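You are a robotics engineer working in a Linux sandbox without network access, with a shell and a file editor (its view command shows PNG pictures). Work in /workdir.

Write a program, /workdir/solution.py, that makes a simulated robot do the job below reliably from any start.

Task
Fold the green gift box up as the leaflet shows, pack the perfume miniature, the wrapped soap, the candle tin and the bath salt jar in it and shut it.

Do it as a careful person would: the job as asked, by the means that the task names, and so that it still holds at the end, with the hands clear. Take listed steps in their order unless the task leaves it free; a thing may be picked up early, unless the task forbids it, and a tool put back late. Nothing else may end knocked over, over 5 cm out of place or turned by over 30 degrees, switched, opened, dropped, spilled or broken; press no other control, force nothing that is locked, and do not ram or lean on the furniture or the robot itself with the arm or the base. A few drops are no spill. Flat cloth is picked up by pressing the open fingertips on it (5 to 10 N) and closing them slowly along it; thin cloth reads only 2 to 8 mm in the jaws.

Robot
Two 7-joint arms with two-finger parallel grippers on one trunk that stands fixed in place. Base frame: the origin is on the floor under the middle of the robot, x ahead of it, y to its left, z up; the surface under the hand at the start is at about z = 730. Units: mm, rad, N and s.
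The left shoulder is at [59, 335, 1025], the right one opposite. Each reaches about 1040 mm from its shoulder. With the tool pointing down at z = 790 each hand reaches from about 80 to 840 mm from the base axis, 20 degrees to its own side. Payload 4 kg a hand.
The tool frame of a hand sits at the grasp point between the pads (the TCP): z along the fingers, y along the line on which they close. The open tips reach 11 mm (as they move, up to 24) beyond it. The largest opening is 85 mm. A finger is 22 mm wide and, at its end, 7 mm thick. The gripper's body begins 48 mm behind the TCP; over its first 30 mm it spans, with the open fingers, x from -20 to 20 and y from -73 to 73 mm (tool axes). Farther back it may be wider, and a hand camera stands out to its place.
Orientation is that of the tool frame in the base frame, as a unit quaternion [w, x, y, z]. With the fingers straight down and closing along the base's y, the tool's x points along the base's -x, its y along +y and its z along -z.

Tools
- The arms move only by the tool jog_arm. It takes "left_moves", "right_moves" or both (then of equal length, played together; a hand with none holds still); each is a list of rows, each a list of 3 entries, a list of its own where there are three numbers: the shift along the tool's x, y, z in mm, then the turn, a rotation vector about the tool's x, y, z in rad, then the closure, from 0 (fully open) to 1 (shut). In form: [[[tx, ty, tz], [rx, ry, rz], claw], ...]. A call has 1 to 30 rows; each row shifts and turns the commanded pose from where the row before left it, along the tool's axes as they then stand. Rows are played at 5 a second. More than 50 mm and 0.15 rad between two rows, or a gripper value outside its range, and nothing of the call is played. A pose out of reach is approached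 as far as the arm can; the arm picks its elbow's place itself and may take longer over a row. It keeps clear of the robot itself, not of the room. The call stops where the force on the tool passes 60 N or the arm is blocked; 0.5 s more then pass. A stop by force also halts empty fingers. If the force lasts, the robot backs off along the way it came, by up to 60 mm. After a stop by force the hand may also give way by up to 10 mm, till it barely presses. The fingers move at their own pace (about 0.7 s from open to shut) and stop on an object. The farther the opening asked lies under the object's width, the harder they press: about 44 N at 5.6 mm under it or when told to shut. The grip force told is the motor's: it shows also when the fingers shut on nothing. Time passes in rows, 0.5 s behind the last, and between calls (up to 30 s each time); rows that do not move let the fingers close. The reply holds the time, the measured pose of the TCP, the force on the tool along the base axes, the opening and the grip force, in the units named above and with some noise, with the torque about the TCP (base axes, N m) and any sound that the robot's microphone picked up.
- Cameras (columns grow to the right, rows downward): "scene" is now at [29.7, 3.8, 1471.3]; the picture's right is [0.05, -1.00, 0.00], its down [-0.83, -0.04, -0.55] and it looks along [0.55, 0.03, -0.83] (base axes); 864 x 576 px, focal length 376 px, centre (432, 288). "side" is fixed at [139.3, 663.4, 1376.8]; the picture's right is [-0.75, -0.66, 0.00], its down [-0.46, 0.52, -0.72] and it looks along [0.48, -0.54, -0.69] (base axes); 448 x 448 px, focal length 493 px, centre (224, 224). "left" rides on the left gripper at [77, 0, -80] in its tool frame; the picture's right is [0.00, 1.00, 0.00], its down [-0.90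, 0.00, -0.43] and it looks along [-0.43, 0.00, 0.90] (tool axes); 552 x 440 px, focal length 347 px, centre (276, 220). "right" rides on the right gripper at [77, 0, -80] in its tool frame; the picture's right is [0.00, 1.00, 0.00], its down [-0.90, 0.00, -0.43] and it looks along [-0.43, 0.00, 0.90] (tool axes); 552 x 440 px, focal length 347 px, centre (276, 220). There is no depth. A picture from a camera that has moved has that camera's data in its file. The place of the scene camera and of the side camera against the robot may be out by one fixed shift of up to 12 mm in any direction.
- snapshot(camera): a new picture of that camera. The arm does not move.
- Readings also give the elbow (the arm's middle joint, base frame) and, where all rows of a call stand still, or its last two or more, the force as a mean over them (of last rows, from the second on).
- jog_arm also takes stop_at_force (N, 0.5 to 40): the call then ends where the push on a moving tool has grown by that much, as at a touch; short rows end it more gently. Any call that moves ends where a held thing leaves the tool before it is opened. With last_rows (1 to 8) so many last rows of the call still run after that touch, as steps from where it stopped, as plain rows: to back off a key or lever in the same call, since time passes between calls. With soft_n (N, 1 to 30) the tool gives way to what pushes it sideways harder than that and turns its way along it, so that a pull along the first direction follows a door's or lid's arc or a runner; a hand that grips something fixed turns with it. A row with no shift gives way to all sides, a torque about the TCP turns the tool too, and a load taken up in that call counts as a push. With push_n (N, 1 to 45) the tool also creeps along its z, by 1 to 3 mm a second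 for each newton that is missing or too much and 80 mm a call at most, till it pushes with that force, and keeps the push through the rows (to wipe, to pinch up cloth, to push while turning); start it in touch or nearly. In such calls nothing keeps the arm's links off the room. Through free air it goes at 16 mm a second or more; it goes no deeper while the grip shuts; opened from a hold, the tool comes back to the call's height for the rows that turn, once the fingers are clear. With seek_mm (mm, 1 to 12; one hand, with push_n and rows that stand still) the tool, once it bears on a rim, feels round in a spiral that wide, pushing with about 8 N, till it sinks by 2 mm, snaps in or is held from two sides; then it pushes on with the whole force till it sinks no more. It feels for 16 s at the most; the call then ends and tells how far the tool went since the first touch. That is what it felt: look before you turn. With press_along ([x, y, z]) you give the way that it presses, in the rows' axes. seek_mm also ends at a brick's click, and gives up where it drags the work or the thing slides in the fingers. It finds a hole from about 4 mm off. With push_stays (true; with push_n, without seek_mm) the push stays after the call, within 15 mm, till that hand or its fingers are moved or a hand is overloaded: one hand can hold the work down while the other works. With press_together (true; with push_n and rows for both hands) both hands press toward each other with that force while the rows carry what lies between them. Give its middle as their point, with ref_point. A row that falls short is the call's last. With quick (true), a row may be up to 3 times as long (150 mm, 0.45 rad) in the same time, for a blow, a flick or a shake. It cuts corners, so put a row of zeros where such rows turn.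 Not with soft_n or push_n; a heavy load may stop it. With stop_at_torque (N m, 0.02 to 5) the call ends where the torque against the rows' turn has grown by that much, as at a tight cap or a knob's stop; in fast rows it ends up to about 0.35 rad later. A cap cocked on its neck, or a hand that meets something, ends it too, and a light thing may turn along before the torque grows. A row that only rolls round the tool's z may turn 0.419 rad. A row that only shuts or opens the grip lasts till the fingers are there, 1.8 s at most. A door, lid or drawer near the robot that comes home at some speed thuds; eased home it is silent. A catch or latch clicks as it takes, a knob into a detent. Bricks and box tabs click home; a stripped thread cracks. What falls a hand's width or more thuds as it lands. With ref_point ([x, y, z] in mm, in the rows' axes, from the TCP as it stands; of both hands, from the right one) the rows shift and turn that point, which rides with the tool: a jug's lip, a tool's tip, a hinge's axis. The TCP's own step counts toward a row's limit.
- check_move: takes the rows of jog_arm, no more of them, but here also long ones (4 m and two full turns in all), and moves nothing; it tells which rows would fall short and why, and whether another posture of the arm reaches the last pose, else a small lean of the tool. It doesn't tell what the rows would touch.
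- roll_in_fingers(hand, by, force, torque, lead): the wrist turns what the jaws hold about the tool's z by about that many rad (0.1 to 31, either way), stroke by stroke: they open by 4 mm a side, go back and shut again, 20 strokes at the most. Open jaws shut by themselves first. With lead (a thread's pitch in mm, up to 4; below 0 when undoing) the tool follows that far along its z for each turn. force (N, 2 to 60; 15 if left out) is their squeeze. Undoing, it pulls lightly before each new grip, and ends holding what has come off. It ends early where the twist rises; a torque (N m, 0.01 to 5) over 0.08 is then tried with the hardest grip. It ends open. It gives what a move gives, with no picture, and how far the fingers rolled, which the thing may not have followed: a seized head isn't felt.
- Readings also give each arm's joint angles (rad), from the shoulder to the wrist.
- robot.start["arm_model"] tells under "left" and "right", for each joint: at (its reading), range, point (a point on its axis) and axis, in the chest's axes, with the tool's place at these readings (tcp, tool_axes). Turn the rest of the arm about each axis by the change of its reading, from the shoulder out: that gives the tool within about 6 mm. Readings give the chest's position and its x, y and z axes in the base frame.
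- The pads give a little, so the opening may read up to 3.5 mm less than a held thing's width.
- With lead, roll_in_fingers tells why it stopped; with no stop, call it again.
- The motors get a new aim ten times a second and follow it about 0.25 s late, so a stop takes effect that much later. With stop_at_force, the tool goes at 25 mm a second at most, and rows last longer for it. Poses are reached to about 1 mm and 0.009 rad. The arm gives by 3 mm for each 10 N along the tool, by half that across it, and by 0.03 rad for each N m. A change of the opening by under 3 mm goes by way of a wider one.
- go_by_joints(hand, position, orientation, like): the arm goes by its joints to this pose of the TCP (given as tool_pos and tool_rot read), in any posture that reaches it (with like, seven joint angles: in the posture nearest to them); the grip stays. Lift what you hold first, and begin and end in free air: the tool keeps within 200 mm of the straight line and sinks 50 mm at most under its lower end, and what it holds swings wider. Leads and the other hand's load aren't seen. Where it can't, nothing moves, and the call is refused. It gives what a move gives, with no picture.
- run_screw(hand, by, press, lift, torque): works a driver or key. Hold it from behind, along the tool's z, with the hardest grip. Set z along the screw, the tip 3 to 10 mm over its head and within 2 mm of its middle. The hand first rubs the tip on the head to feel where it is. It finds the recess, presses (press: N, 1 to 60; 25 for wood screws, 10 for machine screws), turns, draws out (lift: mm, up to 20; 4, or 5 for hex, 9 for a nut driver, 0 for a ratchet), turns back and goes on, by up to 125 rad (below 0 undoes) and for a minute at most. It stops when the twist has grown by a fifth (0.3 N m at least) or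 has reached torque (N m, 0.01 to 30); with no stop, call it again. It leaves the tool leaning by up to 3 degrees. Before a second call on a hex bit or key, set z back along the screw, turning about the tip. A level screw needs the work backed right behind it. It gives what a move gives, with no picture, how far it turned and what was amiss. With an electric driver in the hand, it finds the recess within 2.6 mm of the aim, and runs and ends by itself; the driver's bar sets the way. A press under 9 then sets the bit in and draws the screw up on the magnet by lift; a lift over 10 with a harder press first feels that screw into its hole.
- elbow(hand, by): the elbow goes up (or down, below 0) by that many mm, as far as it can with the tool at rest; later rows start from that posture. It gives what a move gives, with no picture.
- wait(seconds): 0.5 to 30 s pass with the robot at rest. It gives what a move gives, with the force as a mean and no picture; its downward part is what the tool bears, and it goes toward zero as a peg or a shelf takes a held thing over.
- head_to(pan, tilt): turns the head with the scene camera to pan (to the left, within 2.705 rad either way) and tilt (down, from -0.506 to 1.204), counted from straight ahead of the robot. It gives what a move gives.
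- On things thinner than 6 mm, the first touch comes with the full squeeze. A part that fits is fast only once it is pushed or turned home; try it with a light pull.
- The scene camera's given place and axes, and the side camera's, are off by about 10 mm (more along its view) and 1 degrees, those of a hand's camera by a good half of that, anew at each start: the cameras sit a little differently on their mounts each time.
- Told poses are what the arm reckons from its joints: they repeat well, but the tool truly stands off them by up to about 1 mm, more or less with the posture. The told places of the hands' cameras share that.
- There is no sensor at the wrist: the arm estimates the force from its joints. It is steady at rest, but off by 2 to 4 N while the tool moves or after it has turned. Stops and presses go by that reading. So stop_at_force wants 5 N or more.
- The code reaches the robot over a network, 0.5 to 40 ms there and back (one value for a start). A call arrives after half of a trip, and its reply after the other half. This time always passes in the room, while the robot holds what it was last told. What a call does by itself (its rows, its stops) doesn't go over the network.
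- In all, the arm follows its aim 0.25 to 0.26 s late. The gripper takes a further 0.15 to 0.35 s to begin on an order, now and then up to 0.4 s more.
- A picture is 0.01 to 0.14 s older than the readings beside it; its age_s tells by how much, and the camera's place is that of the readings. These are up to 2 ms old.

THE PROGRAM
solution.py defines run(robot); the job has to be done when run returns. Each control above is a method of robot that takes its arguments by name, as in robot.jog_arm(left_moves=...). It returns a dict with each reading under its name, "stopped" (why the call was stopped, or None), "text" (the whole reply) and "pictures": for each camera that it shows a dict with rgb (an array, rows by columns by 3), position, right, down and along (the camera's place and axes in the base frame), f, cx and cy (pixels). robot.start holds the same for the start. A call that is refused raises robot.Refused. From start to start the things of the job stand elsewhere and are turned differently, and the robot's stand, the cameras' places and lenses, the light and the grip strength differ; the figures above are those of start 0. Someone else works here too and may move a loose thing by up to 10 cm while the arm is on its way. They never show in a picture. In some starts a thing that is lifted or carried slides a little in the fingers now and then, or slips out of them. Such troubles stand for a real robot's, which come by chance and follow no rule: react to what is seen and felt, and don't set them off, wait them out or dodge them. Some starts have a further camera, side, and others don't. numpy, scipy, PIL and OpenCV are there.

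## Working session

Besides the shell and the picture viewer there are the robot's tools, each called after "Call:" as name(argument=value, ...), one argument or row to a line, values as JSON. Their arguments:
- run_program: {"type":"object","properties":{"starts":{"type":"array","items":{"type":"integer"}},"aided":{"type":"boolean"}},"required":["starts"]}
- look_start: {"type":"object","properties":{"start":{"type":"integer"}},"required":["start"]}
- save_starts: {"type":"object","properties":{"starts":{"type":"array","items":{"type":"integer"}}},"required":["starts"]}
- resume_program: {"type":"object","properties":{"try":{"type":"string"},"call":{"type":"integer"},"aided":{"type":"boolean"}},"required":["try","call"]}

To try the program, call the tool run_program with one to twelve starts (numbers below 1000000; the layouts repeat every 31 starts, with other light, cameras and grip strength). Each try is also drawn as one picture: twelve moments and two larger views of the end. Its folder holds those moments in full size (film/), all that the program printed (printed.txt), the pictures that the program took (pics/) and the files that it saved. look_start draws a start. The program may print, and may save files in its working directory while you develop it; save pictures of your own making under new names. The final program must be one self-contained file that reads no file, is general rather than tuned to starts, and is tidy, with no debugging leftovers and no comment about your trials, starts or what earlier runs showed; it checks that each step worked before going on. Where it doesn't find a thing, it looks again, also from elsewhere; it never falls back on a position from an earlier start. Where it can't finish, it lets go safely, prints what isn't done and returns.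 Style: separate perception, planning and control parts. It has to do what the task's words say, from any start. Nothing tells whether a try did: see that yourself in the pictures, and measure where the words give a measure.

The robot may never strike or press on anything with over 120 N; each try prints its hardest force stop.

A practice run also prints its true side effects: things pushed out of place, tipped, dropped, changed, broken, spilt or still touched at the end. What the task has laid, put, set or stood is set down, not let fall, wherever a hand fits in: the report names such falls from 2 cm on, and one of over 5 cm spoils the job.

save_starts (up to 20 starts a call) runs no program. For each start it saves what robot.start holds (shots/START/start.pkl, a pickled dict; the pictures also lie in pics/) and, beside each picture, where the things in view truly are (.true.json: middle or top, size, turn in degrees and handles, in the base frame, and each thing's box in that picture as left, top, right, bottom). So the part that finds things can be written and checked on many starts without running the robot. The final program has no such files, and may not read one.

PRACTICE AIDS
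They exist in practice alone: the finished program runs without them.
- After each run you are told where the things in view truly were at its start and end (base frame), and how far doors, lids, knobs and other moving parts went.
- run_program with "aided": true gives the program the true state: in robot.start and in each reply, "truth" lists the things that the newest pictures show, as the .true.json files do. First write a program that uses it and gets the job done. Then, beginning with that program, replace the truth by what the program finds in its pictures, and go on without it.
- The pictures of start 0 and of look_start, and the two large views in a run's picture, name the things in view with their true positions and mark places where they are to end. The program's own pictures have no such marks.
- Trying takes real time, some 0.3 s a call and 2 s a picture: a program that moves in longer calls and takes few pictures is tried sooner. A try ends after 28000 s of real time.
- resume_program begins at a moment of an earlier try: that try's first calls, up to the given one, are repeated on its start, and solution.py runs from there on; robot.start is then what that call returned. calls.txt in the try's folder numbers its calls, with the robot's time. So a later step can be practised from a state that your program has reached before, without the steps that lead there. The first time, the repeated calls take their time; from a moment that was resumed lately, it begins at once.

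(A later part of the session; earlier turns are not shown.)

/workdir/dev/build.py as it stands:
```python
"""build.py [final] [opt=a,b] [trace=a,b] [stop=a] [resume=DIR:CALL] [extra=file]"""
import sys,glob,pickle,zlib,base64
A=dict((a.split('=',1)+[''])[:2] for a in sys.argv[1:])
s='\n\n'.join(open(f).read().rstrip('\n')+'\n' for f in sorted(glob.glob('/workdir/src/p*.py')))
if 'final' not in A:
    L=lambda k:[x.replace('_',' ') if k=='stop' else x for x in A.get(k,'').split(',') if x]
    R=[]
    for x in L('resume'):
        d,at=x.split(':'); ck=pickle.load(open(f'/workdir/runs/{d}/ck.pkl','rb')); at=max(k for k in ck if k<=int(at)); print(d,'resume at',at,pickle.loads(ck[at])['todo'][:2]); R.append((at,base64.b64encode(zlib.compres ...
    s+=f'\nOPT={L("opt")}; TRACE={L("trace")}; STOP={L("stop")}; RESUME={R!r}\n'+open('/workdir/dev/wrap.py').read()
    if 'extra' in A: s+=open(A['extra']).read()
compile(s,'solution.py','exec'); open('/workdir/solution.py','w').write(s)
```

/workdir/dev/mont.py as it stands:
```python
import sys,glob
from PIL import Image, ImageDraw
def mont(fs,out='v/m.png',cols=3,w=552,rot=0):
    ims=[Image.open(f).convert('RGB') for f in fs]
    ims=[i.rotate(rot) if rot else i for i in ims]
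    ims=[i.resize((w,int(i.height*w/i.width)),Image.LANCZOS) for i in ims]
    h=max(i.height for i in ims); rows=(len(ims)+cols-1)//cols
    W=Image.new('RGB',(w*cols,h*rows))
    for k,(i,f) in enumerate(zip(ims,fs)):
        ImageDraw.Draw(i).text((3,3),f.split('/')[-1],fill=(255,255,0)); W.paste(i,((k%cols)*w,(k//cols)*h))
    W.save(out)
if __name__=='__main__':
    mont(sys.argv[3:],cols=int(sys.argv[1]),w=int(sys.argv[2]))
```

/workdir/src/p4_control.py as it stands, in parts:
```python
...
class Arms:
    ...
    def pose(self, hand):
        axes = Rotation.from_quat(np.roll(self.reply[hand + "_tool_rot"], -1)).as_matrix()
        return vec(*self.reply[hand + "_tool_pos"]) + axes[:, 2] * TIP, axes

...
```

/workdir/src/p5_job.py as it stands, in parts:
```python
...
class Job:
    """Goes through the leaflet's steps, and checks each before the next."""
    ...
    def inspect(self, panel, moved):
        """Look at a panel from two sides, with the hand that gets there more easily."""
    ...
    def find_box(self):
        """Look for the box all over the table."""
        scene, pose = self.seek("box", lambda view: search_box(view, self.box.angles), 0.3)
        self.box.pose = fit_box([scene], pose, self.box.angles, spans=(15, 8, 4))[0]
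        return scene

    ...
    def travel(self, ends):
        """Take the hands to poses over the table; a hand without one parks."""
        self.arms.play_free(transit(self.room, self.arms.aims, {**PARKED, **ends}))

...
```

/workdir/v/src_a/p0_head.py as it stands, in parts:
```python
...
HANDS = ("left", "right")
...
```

Call:
run_program(
  starts=[1024],
  aided=true,
)

```text
start 1024: the program ran to its end; ended at 605 s after 430 calls; force stops 0; side effects: none; picture: runs/081_start1024/film.png
truly, at the start (base frame, mm): green gift box middle [487.0, 192.0, 731.0], turned 47.0 degrees; perfume miniature middle [560.0, -215.0, 749.0], turned 176.0 degrees; green gift box inside top [486.0, 193.0, 733.0], turned 47.0 degrees; wrapped soap middle [477.0, -208.0, 749.0], turned 180.0 degrees; candle tin middle [568.0, -115.0, 750.0], turned 176.0 degrees; bath salt jar middle [484.0, -109.0, 751.0], turned 176.0 degrees; green gift box right side middle [567.0, 276.0, 731.0], turned to 0.0 degrees (shut 90.0, open 0.0); green gift box back wall middle [418.0, 257.0, 731.0], turned to -0.0 degrees (shut 90.0, open 0.0); green gift box front wall middle [557.0, 126.0, 731.0], turned to -0.0 degrees (shut 90.0, open 0.0); green gift box wall top middle [573.0, 111.0, 731.0], turned to -0.0 degrees (shut 90.0, open 0.0); green gift box right back ear middle [497.0, 341.0, 731.0], turned to 0.0 degrees (shut 90.0, open 0.0); goods board middle [522.0, -164.0, 734.0], turned 176.0 degrees; green gift box right front ear middle [637.0, 210.0, 731.0], turned to 0.0 degrees (shut 90.0, open 0.0); green gift box left side middle [408.0, 108.0, 731.0], turned to 0.0 degrees (shut 90.0, open 0.0); green gift box inner wall middle [589.0,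 96.0, 731.0], turned to 0.0 degrees (shut 90.0, open 0.0); green gift box left back ear middle [339.0, 173.0, 731.0], turned to 0.0 degrees (shut 90.0, open 0.0)
truly, at the end (base frame, mm): green gift box middle [510.0, 71.0, 731.0], turned -2.0 degrees; perfume miniature middle [479.0, 101.0, 744.0], turned -93.0 degrees; green gift box inside top [510.0, 73.0, 733.0], turned -2.0 degrees; wrapped soap middle [552.0, 97.0, 744.0], turned 88.0 degrees; candle tin middle [466.0, 46.0, 745.0], turned -97.0 degrees; bath salt jar middle [557.0, 39.0, 746.0], turned -97.0 degrees; green gift box left back ear middle [439.0, 147.0, 750.0], turned to 89.4 degrees (shut 90.0, open 0.0); green gift box back wall middle [513.0, 149.0, 751.0], turned to 86.9 degrees (shut 90.0, open 0.0); goods board middle [522.0, -164.0, 734.0], turned 176.0 degrees; green gift box left lid wing middle [420.0, 79.0, 752.0], turned to 97.1 degrees (shut 90.0, open 0.0); green gift box left side middle [414.0, 74.0, 751.0], turned to 91.6 degrees (shut 90.0, open 0.0); green gift box lid middle [511.0, 78.0, 766.0], turned to 95.7 degrees (shut 90.0, open 0.0); green gift box right back ear middle [587.0, 142.0, 750.0], turned to 89.7 degrees (shut 90.0, open 0.0)
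truly, parts that move: green gift box right side turns from 90 (shut) to 0 (open) degrees: 0 at the start, 0 to 160.5 on the way, 91.1 at the end; green gift box back wall turns from 90 (shut) to 0 (open) degrees: -0 at the start, -0.2 to 91.1 on the way, 86.9 at the end; green gift box front wall turns from 90 (shut) to 0 (open) degrees: -0 at the start, -0 to 90.6 on the way, 89.2 at the end; green gift box wall top turns from 90 (shut) to 0 (open) degrees: -0 at the start, -0 to 98.9 on the way, 86.1 at the end; green gift box right back ear turns from 90 (shut) to 0 (open) degrees: 0 at the start, -78.3 to 163.3 on the way, 89.7 at the end; green gift box right front ear turns from 90 (shut) to 0 (open) degrees: 0 at the start, -78.4 to 158.1 on the way, 89.5 at the end; green gift box left side turns from 90 (shut) to 0 (open) degrees: 0 at the start, 0 to 160.3 on the way, 91.6 at the end; green gift box inner wall turns from 90 (shut) to 0 (open) degrees: 0 at the start, 0 to 108.8 on the way, 92.8 at the end
```

```bash
cd /workdir && grep -n -A40 'GOODS cost' runs/081_start1024/log.txt | cut -c1-200 | head -70
```

```text
35:#295 t412 GOODS cost 0.2 box [513, 71, -1]: r [-42, -27] cam0 lean0@-90
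36- #297 t416 perfume miniature
37- #317 t443 wrapped soap
38- #336 t466 candle tin
39-   not seen candle tin
40-   seen candle tin [ 3. -1.] 0 tilt 0
41- #360 t493 bath salt jar
42-@387
43-#387 t526 LID cost 0.6 box [510, 71, -2]: l [0, 300] cam90 lean0@-90; r [2, -22] cam-90 lean10@-90
44-  look39 slr  err [ 2.2 -0.1  0.5] BW86/87 Lid94/96 Fl86/84 0.2s
45-END #430 t605 real 1136 cpu 41 Ls92 Rs91 Lfe90 Rfe90 Lbe89 Rbe90 FW89 WT86 IW93 BW87 Lid96 Lw97 Rw94 Fl84 todo []
```

View /workdir/runs/081_start1024/film.png

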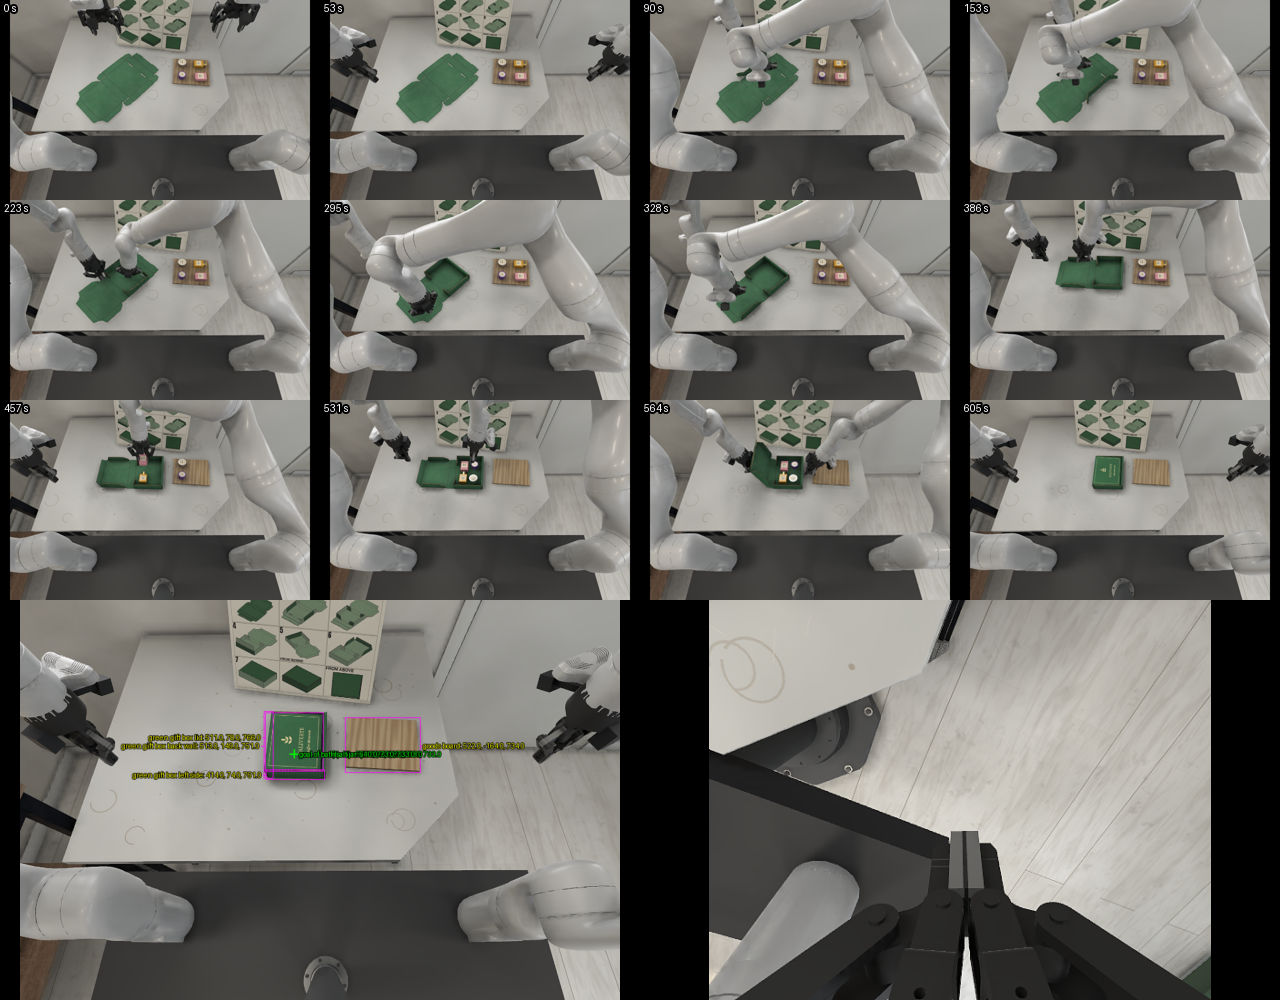

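```bash
cd /workdir && cat > dev/x8.py <<'EOF'

_i2 = Job.__init__
def i2(s, robot):
    _i2(s, robot)
    s.arms.aims = {h: s.arms.pose(h) for h in HANDS}
    s.arms.openings = dict.fromkeys(HANDS, 0.0)
    def again():
        s.travel({}); s.find_box(); s.inspect('floor', ())
    s.survey = again
Job.__init__ = i2
EOF
python3 dev/build.py opt=ck,goods trace=drag,hold_down stop=lid resume=081_start1024:296 extra=dev/x8.py
```

```text
081_start1024 resume at 295 ['goods', 'lid']
```

Call:
resume_program(
  try="080_start1024",
  call=298,
  aided=true,
)

```text
start 1024: the program ran to its end; ended at 552 s after 106 calls; force stops 0; side effects: none; picture: runs/082_start1024/film.png
truly, at the start (base frame, mm): green gift box middle [487.0, 192.0, 731.0], turned 47.0 degrees; perfume miniature middle [560.0, -215.0, 749.0], turned 176.0 degrees; green gift box inside top [486.0, 193.0, 733.0], turned 47.0 degrees; wrapped soap middle [477.0, -208.0, 749.0], turned 180.0 degrees; candle tin middle [568.0, -115.0, 750.0], turned 176.0 degrees; bath salt jar middle [484.0, -109.0, 751.0], turned 176.0 degrees; green gift box right side middle [567.0, 276.0, 731.0], turned to 0.0 degrees (shut 90.0, open 0.0); green gift box back wall middle [418.0, 257.0, 731.0], turned to -0.0 degrees (shut 90.0, open 0.0); green gift box front wall middle [557.0, 126.0, 731.0], turned to -0.0 degrees (shut 90.0, open 0.0); green gift box wall top middle [573.0, 111.0, 731.0], turned to -0.0 degrees (shut 90.0, open 0.0); green gift box right back ear middle [497.0, 341.0, 731.0], turned to 0.0 degrees (shut 90.0, open 0.0); goods board middle [522.0, -164.0, 734.0], turned 176.0 degrees; green gift box right front ear middle [637.0, 210.0, 731.0], turned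 to 0.0 degrees (shut 90.0, open 0.0); green gift box left side middle [408.0, 108.0, 731.0], turned to 0.0 degrees (shut 90.0, open 0.0); green gift box inner wall middle [589.0, 96.0, 731.0], turned to 0.0 degrees (shut 90.0, open 0.0); green gift box left back ear middle [339.0, 173.0, 731.0], turned to 0.0 degrees (shut 90.0, open 0.0)
truly, at the end (base frame, mm): green gift box middle [509.0, 53.0, 731.0], turned -3.0 degrees; perfume miniature middle [477.0, 85.0, 744.0], turned -92.0 degrees; green gift box inside top [509.0, 55.0, 733.0], turned -3.0 degrees; wrapped soap middle [552.0, 79.0, 744.0], turned 87.0 degrees; candle tin middle [462.0, 28.0, 745.0], turned -97.0 degrees; bath salt jar middle [554.0, 22.0, 746.0], turned -97.0 degrees; green gift box wall top middle [505.0, -20.0, 770.0], turned to 88.5 degrees (shut 90.0, open 0.0); green gift box inner wall middle [505.0, -16.0, 751.0], turned to 90.4 degrees (shut 90.0, open 0.0); green gift box right side middle [605.0, 48.0, 751.0], turned to 91.8 degrees (shut 90.0, open 0.0); green gift box front wall middle [505.0, -23.0, 751.0], turned to 89.2 degrees (shut 90.0, open 0.0); green gift box right front ear middle [577.0, -24.0, 750.0], turned to 89.5 degrees (shut 90.0, open 0.0); green gift box right back ear middle [587.0, 121.0, 750.0], turned to 95.2 degrees (shut 90.0, open 0.0); green gift box left front ear middle [433.0, -16.0, 750.0], turned to 89.5 degrees (shut 90.0, open 0.0); green gift box left side middle [413.0, 59.0, 751.0], turned to 91.5 degrees (shut 90.0, open 0.0); green gift box left back ear middle [439.0, 129.0, 750.0], turned to 94.3 degrees (shut 90.0, open 0.0); green gift box back wall middle [514.0, 149.0, 731.0], turned to 0.0 degrees (shut 90.0, open 0.0)
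truly, parts that move: green gift box right side turns from 90 (shut) to 0 (open) degrees: 0 at the start, 0 to 160.3 on the way, 91.8 at the end; green gift box back wall turns from 90 (shut) to 0 (open) degrees: -0 at the start, -0.2 to 0.3 on the way, 0 at the end; green gift box front wall turns from 90 (shut) to 0 (open) degrees: -0 at the start, -0 to 90.8 on the way, 89.2 at the end; green gift box wall top turns from 90 (shut) to 0 (open) degrees: -0 at the start, -0 to 98.9 on the way, 88.5 at the end; green gift box right back ear turns from 90 (shut) to 0 (open) degrees: 0 at the start, -77.9 to 165.1 on the way, 95.2 at the end; green gift box right front ear turns from 90 (shut) to 0 (open) degrees: 0 at the start, -77.9 to 158.8 on the way, 89.5 at the end; green gift box left side turns from 90 (shut) to 0 (open) degrees: 0 at the start, 0 to 160.3 on the way, 91.5 at the end; green gift box inner wall turns from 90 (shut) to 0 (open) degrees: 0 at the start, 0 to 108.2 on the way, 90.4 at the end
```

```bash
cd /workdir && cut -c1-200 runs/082_start1024/log.txt; python3 dev/mont.py 3 440 $(ls runs/082_start1024/pics/*right.png | sed -n '2,10p')
```

```text
 #296 find_box
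 #297 inspect floor
@304
#304 t431 GOODS cost 0.1 box [510, 53, -2]: r [-42, -27] cam0 lean0@-90
 #306 t435 perfume miniature
 #308 drag perfume miniature [ 21.7 -12.5   0. ] room -13
  hold_down  t446  |r 33.9,-262.8,30.2 F-0,1,-7
  drag       t448  |r 55.1,-274.5,30.4 F1,0,-8
 #335 t473 wrapped soap
 #354 t496 candle tin
 #374 t519 bath salt jar
@401
END #401 t552 real 202 cpu 16 Ls92 Rs92 Lfe90 Rfe90 Lbe94 Rbe95 FW89 WT88 IW90 Lw97 Rw95 Fl52 todo ['lid']
```

View /workdir/v/m.png

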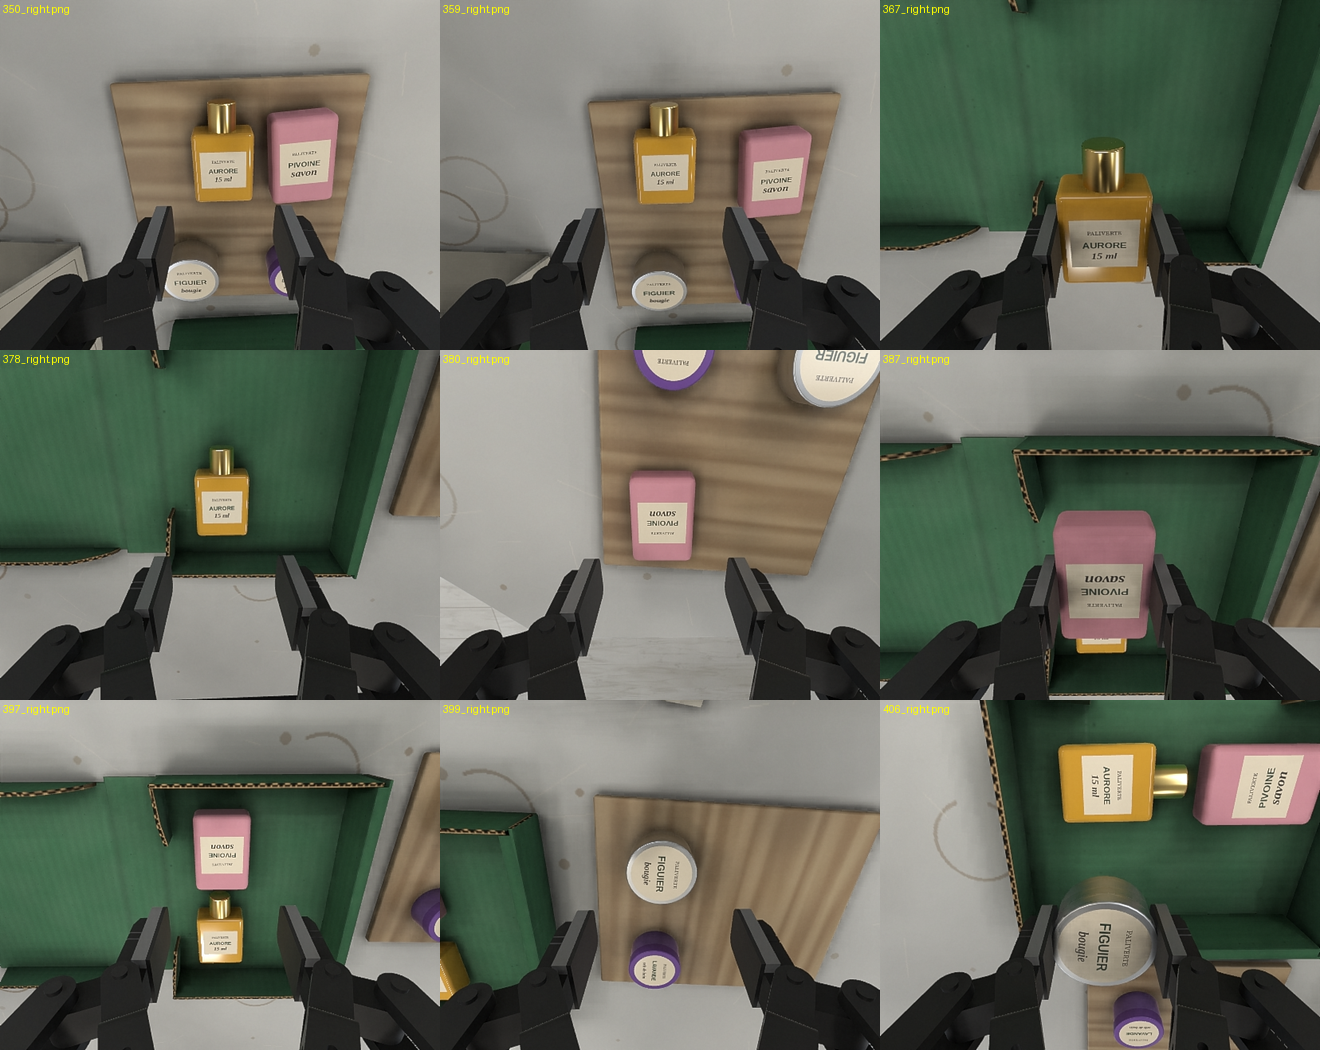

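```bash
cd /workdir && python3 dev/build.py opt=ck,goods
```

```text
(no output)
```

Call:
run_program(
  starts=[2015,2017,2018,2020,2021,2022,2024,2025,2027,2028,2030,2031],
  aided=true,
)

```text
start 2015: the program ran to its end; ended at 598 s after 439 calls; force stops 0; side effects: none; picture: runs/083_start2015/film.png
truly, at the start (base frame, mm): green gift box middle [542.0, 140.0, 731.0], turned 79.0 degrees; perfume miniature middle [445.0, -126.0, 749.0], turned 51.0 degrees; green gift box inside top [540.0, 140.0, 733.0], turned 79.0 degrees; wrapped soap middle [498.0, -61.0, 749.0], turned 55.0 degrees; candle tin middle [522.0, -189.0, 750.0], turned 51.0 degrees; bath salt jar middle [576.0, -124.0, 751.0], turned 51.0 degrees; green gift box back wall middle [448.0, 158.0, 731.0], turned to -0.0 degrees (shut 90.0, open 0.0); green gift box right side middle [564.0, 254.0, 731.0], turned to 0.0 degrees (shut 90.0, open 0.0); green gift box front wall middle [636.0, 122.0, 731.0], turned to -0.0 degrees (shut 90.0, open 0.0); green gift box right back ear middle [470.0, 271.0, 731.0], turned to 0.0 degrees (shut 90.0, open 0.0); green gift box left side middle [520.0, 26.0, 731.0], turned to 0.0 degrees (shut 90.0, open 0.0); green gift box wall top middle [658.0, 118.0, 731.0], turned to -0.0 degrees (shut 90.0, open 0.0); green gift box left back ear middle [427.0, 45.0, 731.0], turned to 0.0 degrees (shut 90.0, open 0.0); green gift box right front ear middle [659.0, 235.0, 731.0], turned to 0.0 degrees (shut 90.0, open 0.0); green gift box lid middle [359.0, 175.0, 731.0], turned to 0.0 degrees (shut 90.0, open 0.0); green gift box inner wall middle [679.0, 113.0, 731.0], turned to 0.0 degrees (shut 90.0, open 0.0)
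truly, at the end (base frame, mm): green gift box middle [542.0, 183.0, 731.0], turned 10.0 degrees; perfume miniature middle [486.0, 200.0, 744.0], turned 100.0 degrees; green gift box inside top [542.0, 184.0, 733.0], turned 10.0 degrees; wrapped soap middle [578.0, 214.0, 744.0], turned 100.0 degrees; candle tin middle [504.0, 146.0, 745.0], turned 151.0 degrees; bath salt jar middle [593.0, 165.0, 746.0], turned -29.0 degrees; green gift box left back ear middle [456.0, 241.0, 750.0], turned to 89.3 degrees (shut 90.0, open 0.0); green gift box back wall middle [528.0, 259.0, 751.0], turned to 86.9 degrees (shut 90.0, open 0.0); green gift box left lid wing middle [452.0, 171.0, 752.0], turned to 95.0 degrees (shut 90.0, open 0.0); green gift box left side middle [448.0, 165.0, 751.0], turned to 91.6 degrees (shut 90.0, open 0.0); green gift box lid middle [541.0, 190.0, 766.0], turned to 95.7 degrees (shut 90.0, open 0.0); green gift box right back ear middle [602.0, 269.0, 750.0], turned to 89.3 degrees (shut 90.0, open 0.0); goods board middle [509.0, -124.0, 734.0], turned 51.0 degrees; green gift box left front ear middle [484.0, 97.0, 750.0], turned to 89.5 degrees (shut 90.0, open 0.0); green gift box right lid wing middle [631.0, 204.0, 752.0], turned to 94.8 degrees (shut 90.0, open 0.0); green gift box wall top middle [556.0, 110.0, 770.0], turned to 86.4 degrees (shut 90.0, open 0.0)
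truly, parts that move: green gift box back wall turns from 90 (shut) to 0 (open) degrees: -0 at the start, -0.2 to 90.9 on the way, 86.9 at the end; green gift box right side turns from 90 (shut) to 0 (open) degrees: 0 at the start, 0 to 160.3 on the way, 90.2 at the end; green gift box front wall turns from 90 (shut) to 0 (open) degrees: -0 at the start, -0 to 90.8 on the way, 89.2 at the end; green gift box right back ear turns from 90 (shut) to 0 (open) degrees: 0 at the start, -77.7 to 166.7 on the way, 89.3 at the end; green gift box left side turns from 90 (shut) to 0 (open) degrees: 0 at the start, 0 to 160.5 on the way, 91.6 at the end; green gift box wall top turns from 90 (shut) to 0 (open) degrees: -0 at the start, -0 to 98.9 on the way, 86.4 at the end; green gift box left back ear turns from 90 (shut) to 0 (open) degrees: 0 at the start, -78.5 to 163.9 on the way, 89.3 at the end; green gift box right front ear turns from 90 (shut) to 0 (open) degrees: 0 at the start, -77.7 to 158.5 on the way, 89.5 at the end

start 2017: the program ran to its end; ended at 601 s after 432 calls; force stops 0; side effects: none; picture: runs/083_start2017/film.png
truly, at the start (base frame, mm): green gift box middle [658.0, 52.0, 731.0], turned 102.0 degrees; perfume miniature middle [386.0, -174.0, 749.0], turned -31.0 degrees; green gift box inside top [657.0, 51.0, 733.0], turned 102.0 degrees; wrapped soap middle [458.0, -218.0, 749.0], turned -27.0 degrees; candle tin middle [335.0, -260.0, 750.0], turned -31.0 degrees; bath salt jar middle [407.0, -304.0, 751.0], turned -31.0 degrees; green gift box back wall middle [565.0, 31.0, 731.0], turned to -0.0 degrees (shut 90.0, open 0.0); green gift box right back ear middle [541.0, 144.0, 731.0], turned to 0.0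 degrees (shut 90.0, open 0.0); green gift box lid middle [477.0, 12.0, 731.0], turned to 0.0 degrees (shut 90.0, open 0.0); green gift box right lid wing middle [451.0, 115.0, 731.0], turned to 0.0 degrees (shut 90.0, open 0.0); green gift box right side middle [634.0, 165.0, 731.0], turned to 0.0 degrees (shut 90.0, open 0.0); green gift box left back ear middle [591.0, -81.0, 731.0], turned to 0.0 degrees (shut 90.0, open 0.0); green gift box lid flap middle [392.0, -7.0, 731.0], turned to 0.0 degrees (shut 90.0, open 0.0); green gift box left lid wing middle [497.0, -93.0, 731.0], turned to 0.0 degrees (shut 90.0, open 0.0); gift box leaflet middle [823.0, -279.0, 863.0], turned -144.0 degrees; green gift box left side middle [683.0, -61.0, 731.0], turned to 0.0 degrees (shut 90.0, open 0.0)
truly, at the end (base frame, mm): green gift box middle [598.0, -9.0, 731.0], turned 14.0 degrees; perfume miniature middle [546.0, 6.0, 744.0], turned 104.0 degrees; green gift box inside top [597.0, -7.0, 733.0], turned 14.0 degrees; wrapped soap middle [635.0, 28.0, 744.0], turned 104.0 degrees; candle tin middle [561.0, -43.0, 745.0], turned -107.0 degrees; bath salt jar middle [651.0, -24.0, 746.0], turned -112.0 degrees; goods board middle [398.0, -237.0, 734.0], turned -31.0 degrees; green gift box left front ear middle [545.0, -98.0, 750.0], turned to 89.5 degrees (shut 90.0, open 0.0)
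truly, parts that move: green gift box back wall turns from 90 (shut) to 0 (open) degrees: -0 at the start, -0.3 to 91 on the way, 86.9 at the end; green gift box right back ear turns from 90 (shut) to 0 (open) degrees: 0 at the start, -76.6 to 166.1 on the way, 89.3 at the end; green gift box lid turns from 90 (shut) to 0 (open) degrees: 0 at the start, -0.3 to 95.7 on the way, 95.7 at the end; green gift box right lid wing turns from 90 (shut) to 0 (open) degrees: 0 at the start, 0 to 172 on the way, 97.5 at the end; green gift box right side turns from 90 (shut) to 0 (open) degrees: 0 at the start, 0 to 160 on the way, 90.9 at the end; green gift box left back ear turns from 90 (shut) to 0 (open) degrees: 0 at the start, -78 to 165.9 on the way, 89.3 at the end; green gift box lid flap turns from 90 (shut) to 0 (open) degrees: 0 at the start, 0 to 94.5 on the way, 83.6 at the end; green gift box left lid wing turns from 90 (shut) to 0 (open) degrees: 0 at the start, 0 to 168.4 on the way, 94.7 at the end

start 2018: the program ran to its end; ended at 653 s after 465 calls; force stops 0; side effects: none; picture: runs/083_start2018/film.png
truly, at the start (base frame, mm): green gift box middle [609.0, 97.0, 731.0], turned -39.0 degrees; perfume miniature middle [601.0, -135.0, 749.0], turned -103.0 degrees; green gift box inside top [610.0, 98.0, 733.0], turned -39.0 degrees; wrapped soap middle [582.0, -217.0, 749.0], turned -99.0 degrees; candle tin middle [504.0, -112.0, 750.0], turned -103.0 degrees; bath salt jar middle [485.0, -194.0, 751.0], turned -103.0 degrees; green gift box left side middle [519.0, 169.0, 731.0], turned to 0.0 degrees (shut 90.0, open 0.0); goods board middle [545.0, -165.0, 734.0], turned -103.0 degrees; green gift box left back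 ear middle [578.0, 243.0, 731.0], turned to 0.0 degrees (shut 90.0, open 0.0); green gift box left front ear middle [459.0, 93.0, 731.0], turned to 0.0 degrees (shut 90.0, open 0.0); green gift box back wall middle [669.0, 172.0, 731.0], turned to -0.0 degrees (shut 90.0, open 0.0); green gift box front wall middle [549.0, 22.0, 731.0], turned to -0.0 degrees (shut 90.0, open 0.0); green gift box left lid wing middle [644.0, 311.0, 731.0], turned to 0.0 degrees (shut 90.0, open 0.0); green gift box wall top middle [535.0, 4.0, 731.0], turned to -0.0 degrees (shut 90.0, open 0.0); green gift box inner wall middle [522.0, -13.0, 731.0], turned to 0.0 degrees (shut 90.0, open 0.0); green gift box lid middle [725.0, 242.0, 731.0], turned to 0.0 degrees (shut 90.0, open 0.0)
truly, at the end (base frame, mm): green gift box middle [560.0, 36.0, 731.0], turned -9.0 degrees; perfume miniature middle [529.0, 67.0, 744.0], turned -98.0 degrees; green gift box inside top [560.0, 37.0, 733.0], turned -9.0 degrees; wrapped soap middle [603.0, 57.0, 744.0], turned -100.0 degrees; candle tin middle [510.0, 15.0, 745.0], turned -38.0 degrees; bath salt jar middle [601.0, 0.0, 746.0], turned -23.0 degrees; green gift box left back ear middle [498.0, 120.0, 750.0], turned to 89.9 degrees (shut 90.0, open 0.0); goods board middle [545.0, -165.0, 734.0], turned -103.0 degrees; green gift box left lid wing middle [471.0, 55.0, 752.0], turned to 94.9 degrees (shut 90.0, open 0.0); green gift box left side middle [464.0, 51.0, 751.0], turned to 90.5 degrees (shut 90.0, open 0.0); green gift box back wall middle [572.0, 112.0, 751.0], turned to 86.9 degrees (shut 90.0, open 0.0)
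truly, parts that move: green gift box left side turns from 90 (shut) to 0 (open) degrees: 0 at the start, 0 to 160.3 on the way, 90.5 at the end; green gift box left back ear turns from 90 (shut) to 0 (open) degrees: 0 at the start, -77.5 to 163.8 on the way, 89.9 at the end; green gift box left front ear turns from 90 (shut) to 0 (open) degrees: 0 at the start, -77.6 to 155.1 on the way, 89.5 at the end; green gift box back wall turns from 90 (shut) to 0 (open) degrees: -0 at the start, -0.3 to 90.9 on the way, 86.9 at the end; green gift box front wall turns from 90 (shut) to 0 (open) degrees: -0 at the start, -0 to 90.8 on the way, 89.3 at the end; green gift box left lid wing turns from 90 (shut) to 0 (open) degrees: 0 at the start, 0 to 169.3 on the way, 94.9 at the end; green gift box wall top turns from 90 (shut) to 0 (open) degrees: -0 at the start, -0 to 98.4 on the way, 88.8 at the end; green gift box inner wall turns from 90 (shut) to 0 (open) degrees: 0 at the start, 0 to 109.3 on the way, 91.9 at the end

start 2020: the program ran to its end; ended at 609 s after 438 calls; force stops 0; side effects: none; picture: runs/083_start2020/film.png
truly, at the start (base frame, mm): green gift box middle [359.0, 200.0, 731.0], turned -92.0 degrees; perfume miniature middle [498.0, -85.0, 749.0], turned -6.0 degrees; green gift box inside top [361.0, 200.0, 733.0], turned -92.0 degrees; wrapped soap middle [581.0, -94.0, 749.0], turned -2.0 degrees; candle tin middle [487.0, -185.0, 750.0], turned -6.0 degrees; bath salt jar middle [571.0, -194.0, 751.0], turned -6.0 degrees; goods board middle [535.0, -138.0, 734.0], turned -6.0 degrees; green gift box back wall middle [455.0, 197.0, 731.0], turned to -0.0 degrees (shut 90.0, open 0.0); green gift box right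 back ear middle [450.0, 82.0, 731.0], turned to 0.0 degrees (shut 90.0, open 0.0); green gift box right side middle [355.0, 84.0, 731.0], turned to 0.0 degrees (shut 90.0, open 0.0); green gift box lid middle [545.0, 194.0, 731.0], turned to 0.0 degrees (shut 90.0, open 0.0); green gift box left back ear middle [458.0, 312.0, 731.0], turned to 0.0 degrees (shut 90.0, open 0.0); green gift box right lid wing middle [544.0, 88.0, 731.0], turned to 0.0 degrees (shut 90.0, open 0.0); green gift box left side middle [363.0, 316.0, 731.0], turned to 0.0 degrees (shut 90.0, open 0.0); green gift box front wall middle [263.0, 203.0, 731.0], turned to -0.0 degrees (shut 90.0, open 0.0); green gift box left lid wing middle [551.0, 300.0, 731.0], turned to 0.0 degrees (shut 90.0, open 0.0)
truly, at the end (base frame, mm): green gift box middle [502.0, 216.0, 731.0], turned -2.0 degrees; perfume miniature middle [470.0, 244.0, 744.0], turned -91.0 degrees; green gift box inside top [502.0, 217.0, 733.0], turned -2.0 degrees; wrapped soap middle [544.0, 240.0, 744.0], turned 88.0 degrees; candle tin middle [455.0, 188.0, 745.0], turned 82.0 degrees; bath salt jar middle [546.0, 185.0, 746.0], turned 82.0 degrees; green gift box left back ear middle [430.0, 291.0, 750.0], turned to 89.3 degrees (shut 90.0, open 0.0); green gift box left lid wing middle [412.0, 224.0, 752.0], turned to 96.2 degrees (shut 90.0, open 0.0); green gift box left side middle [406.0, 219.0, 751.0], turned to 90.5 degrees (shut 90.0, open 0.0); green gift box back wall middle [505.0, 293.0, 751.0], turned to 86.9 degrees (shut 90.0, open 0.0); green gift box lid middle [502.0, 223.0, 766.0], turned to 95.7 degrees (shut 90.0, open 0.0); green gift box right back ear middle [579.0, 287.0, 750.0], turned to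 89.2 degrees (shut 90.0, open 0.0); green gift box left front ear middle [427.0, 145.0, 750.0], turned to 89.5 degrees (shut 90.0, open 0.0); green gift box wall top middle [500.0, 142.0, 770.0], turned to 87.6 degrees (shut 90.0, open 0.0); green gift box lid flap middle [500.0, 151.0, 748.0], turned to 83.6 degrees (shut 90.0, open 0.0); green gift box inner wall middle [500.0, 146.0, 751.0], turned to 91.3 degrees (shut 90.0, open 0.0)
truly, parts that move: green gift box back wall turns from 90 (shut) to 0 (open) degrees: -0 at the start, -0.3 to 90.7 on the way, 86.9 at the end; green gift box right back ear turns from 90 (shut) to 0 (open) degrees: 0 at the start, -76.7 to 161.7 on the way, 89.2 at the end; green gift box right side turns from 90 (shut) to 0 (open) degrees: 0 at the start, 0 to 160 on the way, 89.8 at the end; green gift box lid turns from 90 (shut) to 0 (open) degrees: 0 at the start, -0.2 to 101.5 on the way, 95.7 at the end; green gift box left back ear turns from 90 (shut) to 0 (open) degrees: 0 at the start, -75.8 to 160.6 on the way, 89.3 at the end; green gift box right lid wing turns from 90 (shut) to 0 (open) degrees: 0 at the start, 0 to 172 on the way, 97.4 at the end; green gift box left side turns from 90 (shut) to 0 (open) degrees: 0 at the start, 0 to 159.7 on the way, 90.5 at the end; green gift box front wall turns from 90 (shut) to 0 (open) degrees: -0 at the start, -0 to 90.8 on the way, 89.2 at the end

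start 2021: the program ran to its end; ended at 575 s after 425 calls; force stops 0; side effects: none; picture: runs/083_start2021/film.png
truly, at the start (base frame, mm): green gift box middle [395.0, 207.0, 731.0], turned -26.0 degrees; perfume miniature middle [549.0, -75.0, 749.0], turned -37.0 degrees; green gift box inside top [396.0, 209.0, 733.0], turned -26.0 degrees; wrapped soap middle [616.0, -125.0, 749.0], turned -33.0 degrees; candle tin middle [489.0, -155.0, 750.0], turned -37.0 degrees; bath salt jar middle [557.0, -205.0, 751.0], turned -37.0 degrees; goods board middle [554.0, -138.0, 734.0], turned -37.0 degrees; green gift box right side middle [499.0, 156.0, 731.0], turned to 0.0 degrees (shut 90.0, open 0.0); green gift box right back ear middle [540.0, 241.0, 731.0], turned to 0.0 degrees (shut 90.0, open 0.0); green gift box back wall middle [437.0, 293.0, 731.0], turned to -0.0 degrees (shut 90.0, open 0.0); green gift box right front ear middle [455.0, 69.0, 731.0], turned to 0.0 degrees (shut 90.0, open 0.0); green gift box right lid wing middle [574.0, 329.0, 731.0], turned to 0.0 degrees (shut 90.0, open 0.0); green gift box front wall middle [352.0, 121.0, 731.0], turned to -0.0 degrees (shut 90.0, open 0.0); green gift box lid middle [477.0, 374.0, 731.0], turned to 0.0 degrees (shut 90.0, open 0.0); green gift box wall top middle [343.0, 101.0, 731.0], turned to -0.0 degrees (shut 90.0, open 0.0); green gift box inner wall middle [333.0, 82.0, 731.0], turned to 0.0 degrees (shut 90.0, open 0.0)
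truly, at the end (base frame, mm): green gift box middle [414.0, 62.0, 731.0], turned -24.0 degrees; perfume miniature middle [396.0, 98.0, 744.0], turned -115.0 degrees; green gift box inside top [415.0, 63.0, 733.0], turned -24.0 degrees; wrapped soap middle [464.0, 69.0, 744.0], turned -114.0 degrees; candle tin middle [363.0, 51.0, 745.0], turned 29.0 degrees; bath salt jar middle [450.0, 17.0, 746.0], turned 30.0 degrees; green gift box left back ear middle [376.0, 159.0, 750.0], turned to 89.3 degrees (shut 90.0, open 0.0); green gift box back wall middle [446.0, 133.0, 751.0], turned to 86.9 degrees (shut 90.0, open 0.0); green gift box left lid wing middle [333.0, 103.0, 752.0], turned to 95.9 degrees (shut 90.0, open 0.0); green gift box left side middle [326.0, 101.0, 751.0], turned to 90.6 degrees (shut 90.0, open 0.0); green gift box lid middle [417.0, 68.0, 766.0], turned to 95.7 degrees (shut 90.0, open 0.0); green gift box right back ear middle [512.0, 98.0, 750.0], turned to 89.3 degrees (shut 90.0, open 0.0); goods board middle [554.0, -138.0, 734.0], turned -37.0 degrees; green gift box left front ear middle [318.0, 24.0, 750.0], turned to 89.5 degrees (shut 90.0, open 0.0)
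truly, parts that move: green gift box right side turns from 90 (shut) to 0 (open) degrees: 0 at the start, 0 to 160.6 on the way, 90.7 at the end; green gift box right back ear turns from 90 (shut) to 0 (open) degrees: 0 at the start, -78.8 to 164.1 on the way, 89.3 at the end; green gift box back wall turns from 90 (shut) to 0 (open) degrees: -0 at the start, -0.2 to 90.8 on the way, 86.9 at the end; green gift box right front ear turns from 90 (shut) to 0 (open) degrees: 0 at the start, -78.8 to 155.8 on the way, 89.5 at the end; green gift box right lid wing turns from 90 (shut) to 0 (open) degrees: 0 at the start, 0 to 172 on the way, 97.5 at the end; green gift box front wall turns from 90 (shut) to 0 (open) degrees: -0 at the start, -0 to 90.8 on the way, 89.2 at the end; green gift box lid turns from 90 (shut) to 0 (open) degrees: 0 at the start, -0.3 to 95.7 on the way, 95.7 at the end; green gift box wall top turns from 90 (shut) to 0 (open) degrees: -0 at the start, -0 to 98.3 on the way, 85.3 at the end

start 2022: the program ran to its end; ended at 592 s after 424 calls; force stops 0; side effects: none; picture: runs/083_start2022/film.png
truly, at the start (base frame, mm): green gift box middle [610.0, 54.0, 731.0], turned -125.0 degrees; perfume miniature middle [400.0, -227.0, 749.0], turned 0.0 degrees; green gift box inside top [611.0, 53.0, 733.0], turned -125.0 degrees; wrapped soap middle [484.0, -227.0, 749.0], turned 4.0 degrees; candle tin middle [399.0, -327.0, 750.0], turned 0.0 degrees; bath salt jar middle [483.0, -327.0, 751.0], turned 0.0 degrees; green gift box right front ear middle [465.0, 14.0, 731.0], turned to 0.0 degrees (shut 90.0, open 0.0); green gift box inner wall middle [494.0, 134.0, 731.0], turned to -0.0 degrees (shut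 90.0, open 0.0); green gift box right side middle [544.0, -41.0, 731.0], turned to 0.0 degrees (shut 90.0, open 0.0); green gift box wall top middle [513.0, 122.0, 731.0], turned to -0.0 degrees (shut 90.0, open 0.0); green gift box front wall middle [531.0, 109.0, 731.0], turned to -0.0 degrees (shut 90.0, open 0.0); green gift box right back ear middle [622.0, -94.0, 731.0], turned to 0.0 degrees (shut 90.0, open 0.0); goods board middle [442.0, -275.0, 734.0], turned 0.0 degrees; green gift box left front ear middle [596.0, 204.0, 731.0], turned to 0.0 degrees (shut 90.0, open 0.0); green gift box back wall middle [689.0, 0.0, 731.0], turned to -0.0 degrees (shut 90.0, open 0.0); green gift box left side middle [675.0, 150.0, 731.0], turned to 0.0 degrees (shut 90.0, open 0.0)
truly, at the end (base frame, mm): green gift box middle [629.0, -116.0, 731.0], turned 17.0 degrees; perfume miniature middle [590.0, -101.0, 744.0], turned -74.0 degrees; green gift box inside top [628.0, -115.0, 733.0], turned 17.0 degrees; wrapped soap middle [661.0, -79.0, 744.0], turned -73.0 degrees; candle tin middle [594.0, -158.0, 745.0], turned 106.0 degrees; bath salt jar middle [681.0, -132.0, 746.0], turned 106.0 degrees; goods board middle [442.0, -275.0, 734.0], turned 0.0 degrees; green gift box left front ear middle [580.0, -208.0, 750.0], turned to 89.5 degrees (shut 90.0, open 0.0); green gift box left side middle [537.0, -144.0, 751.0], turned to 90.6 degrees (shut 90.0, open 0.0); green gift box left lid wing middle [540.0, -138.0, 752.0], turned to 93.7 degrees (shut 90.0, open 0.0); green gift box wall top middle [650.0, -187.0, 770.0], turned to 89.0 degrees (shut 90.0, open 0.0); green gift box front wall middle [651.0, -190.0, 751.0], turned to 89.2 degrees (shut 90.0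, open 0.0)
truly, parts that move: green gift box right front ear turns from 90 (shut) to 0 (open) degrees: 0 at the start, -76.3 to 153.7 on the way, 89.5 at the end; green gift box inner wall turns from 90 (shut) to 0 (open) degrees: -0 at the start, -0 to 108.5 on the way, 90 at the end; green gift box right side turns from 90 (shut) to 0 (open) degrees: 0 at the start, 0 to 159.9 on the way, 90.6 at the end; green gift box wall top turns from 90 (shut) to 0 (open) degrees: -0 at the start, -0 to 98.3 on the way, 89 at the end; green gift box front wall turns from 90 (shut) to 0 (open) degrees: -0 at the start, -0 to 90.8 on the way, 89.2 at the end; green gift box right back ear turns from 90 (shut) to 0 (open) degrees: 0 at the start, -76.3 to 159 on the way, 89.3 at the end; green gift box left front ear turns from 90 (shut) to 0 (open) degrees: 0 at the start, -78.9 to 156.8 on the way, 89.5 at the end; green gift box back wall turns from 90 (shut) to 0 (open) degrees: -0 at the start, -0.2 to 91 on the way, 86.9 at the end

start 2024: the program ran to its end; ended at 610 s after 430 calls; force stops 0; side effects: none; picture: runs/083_start2024/film.png
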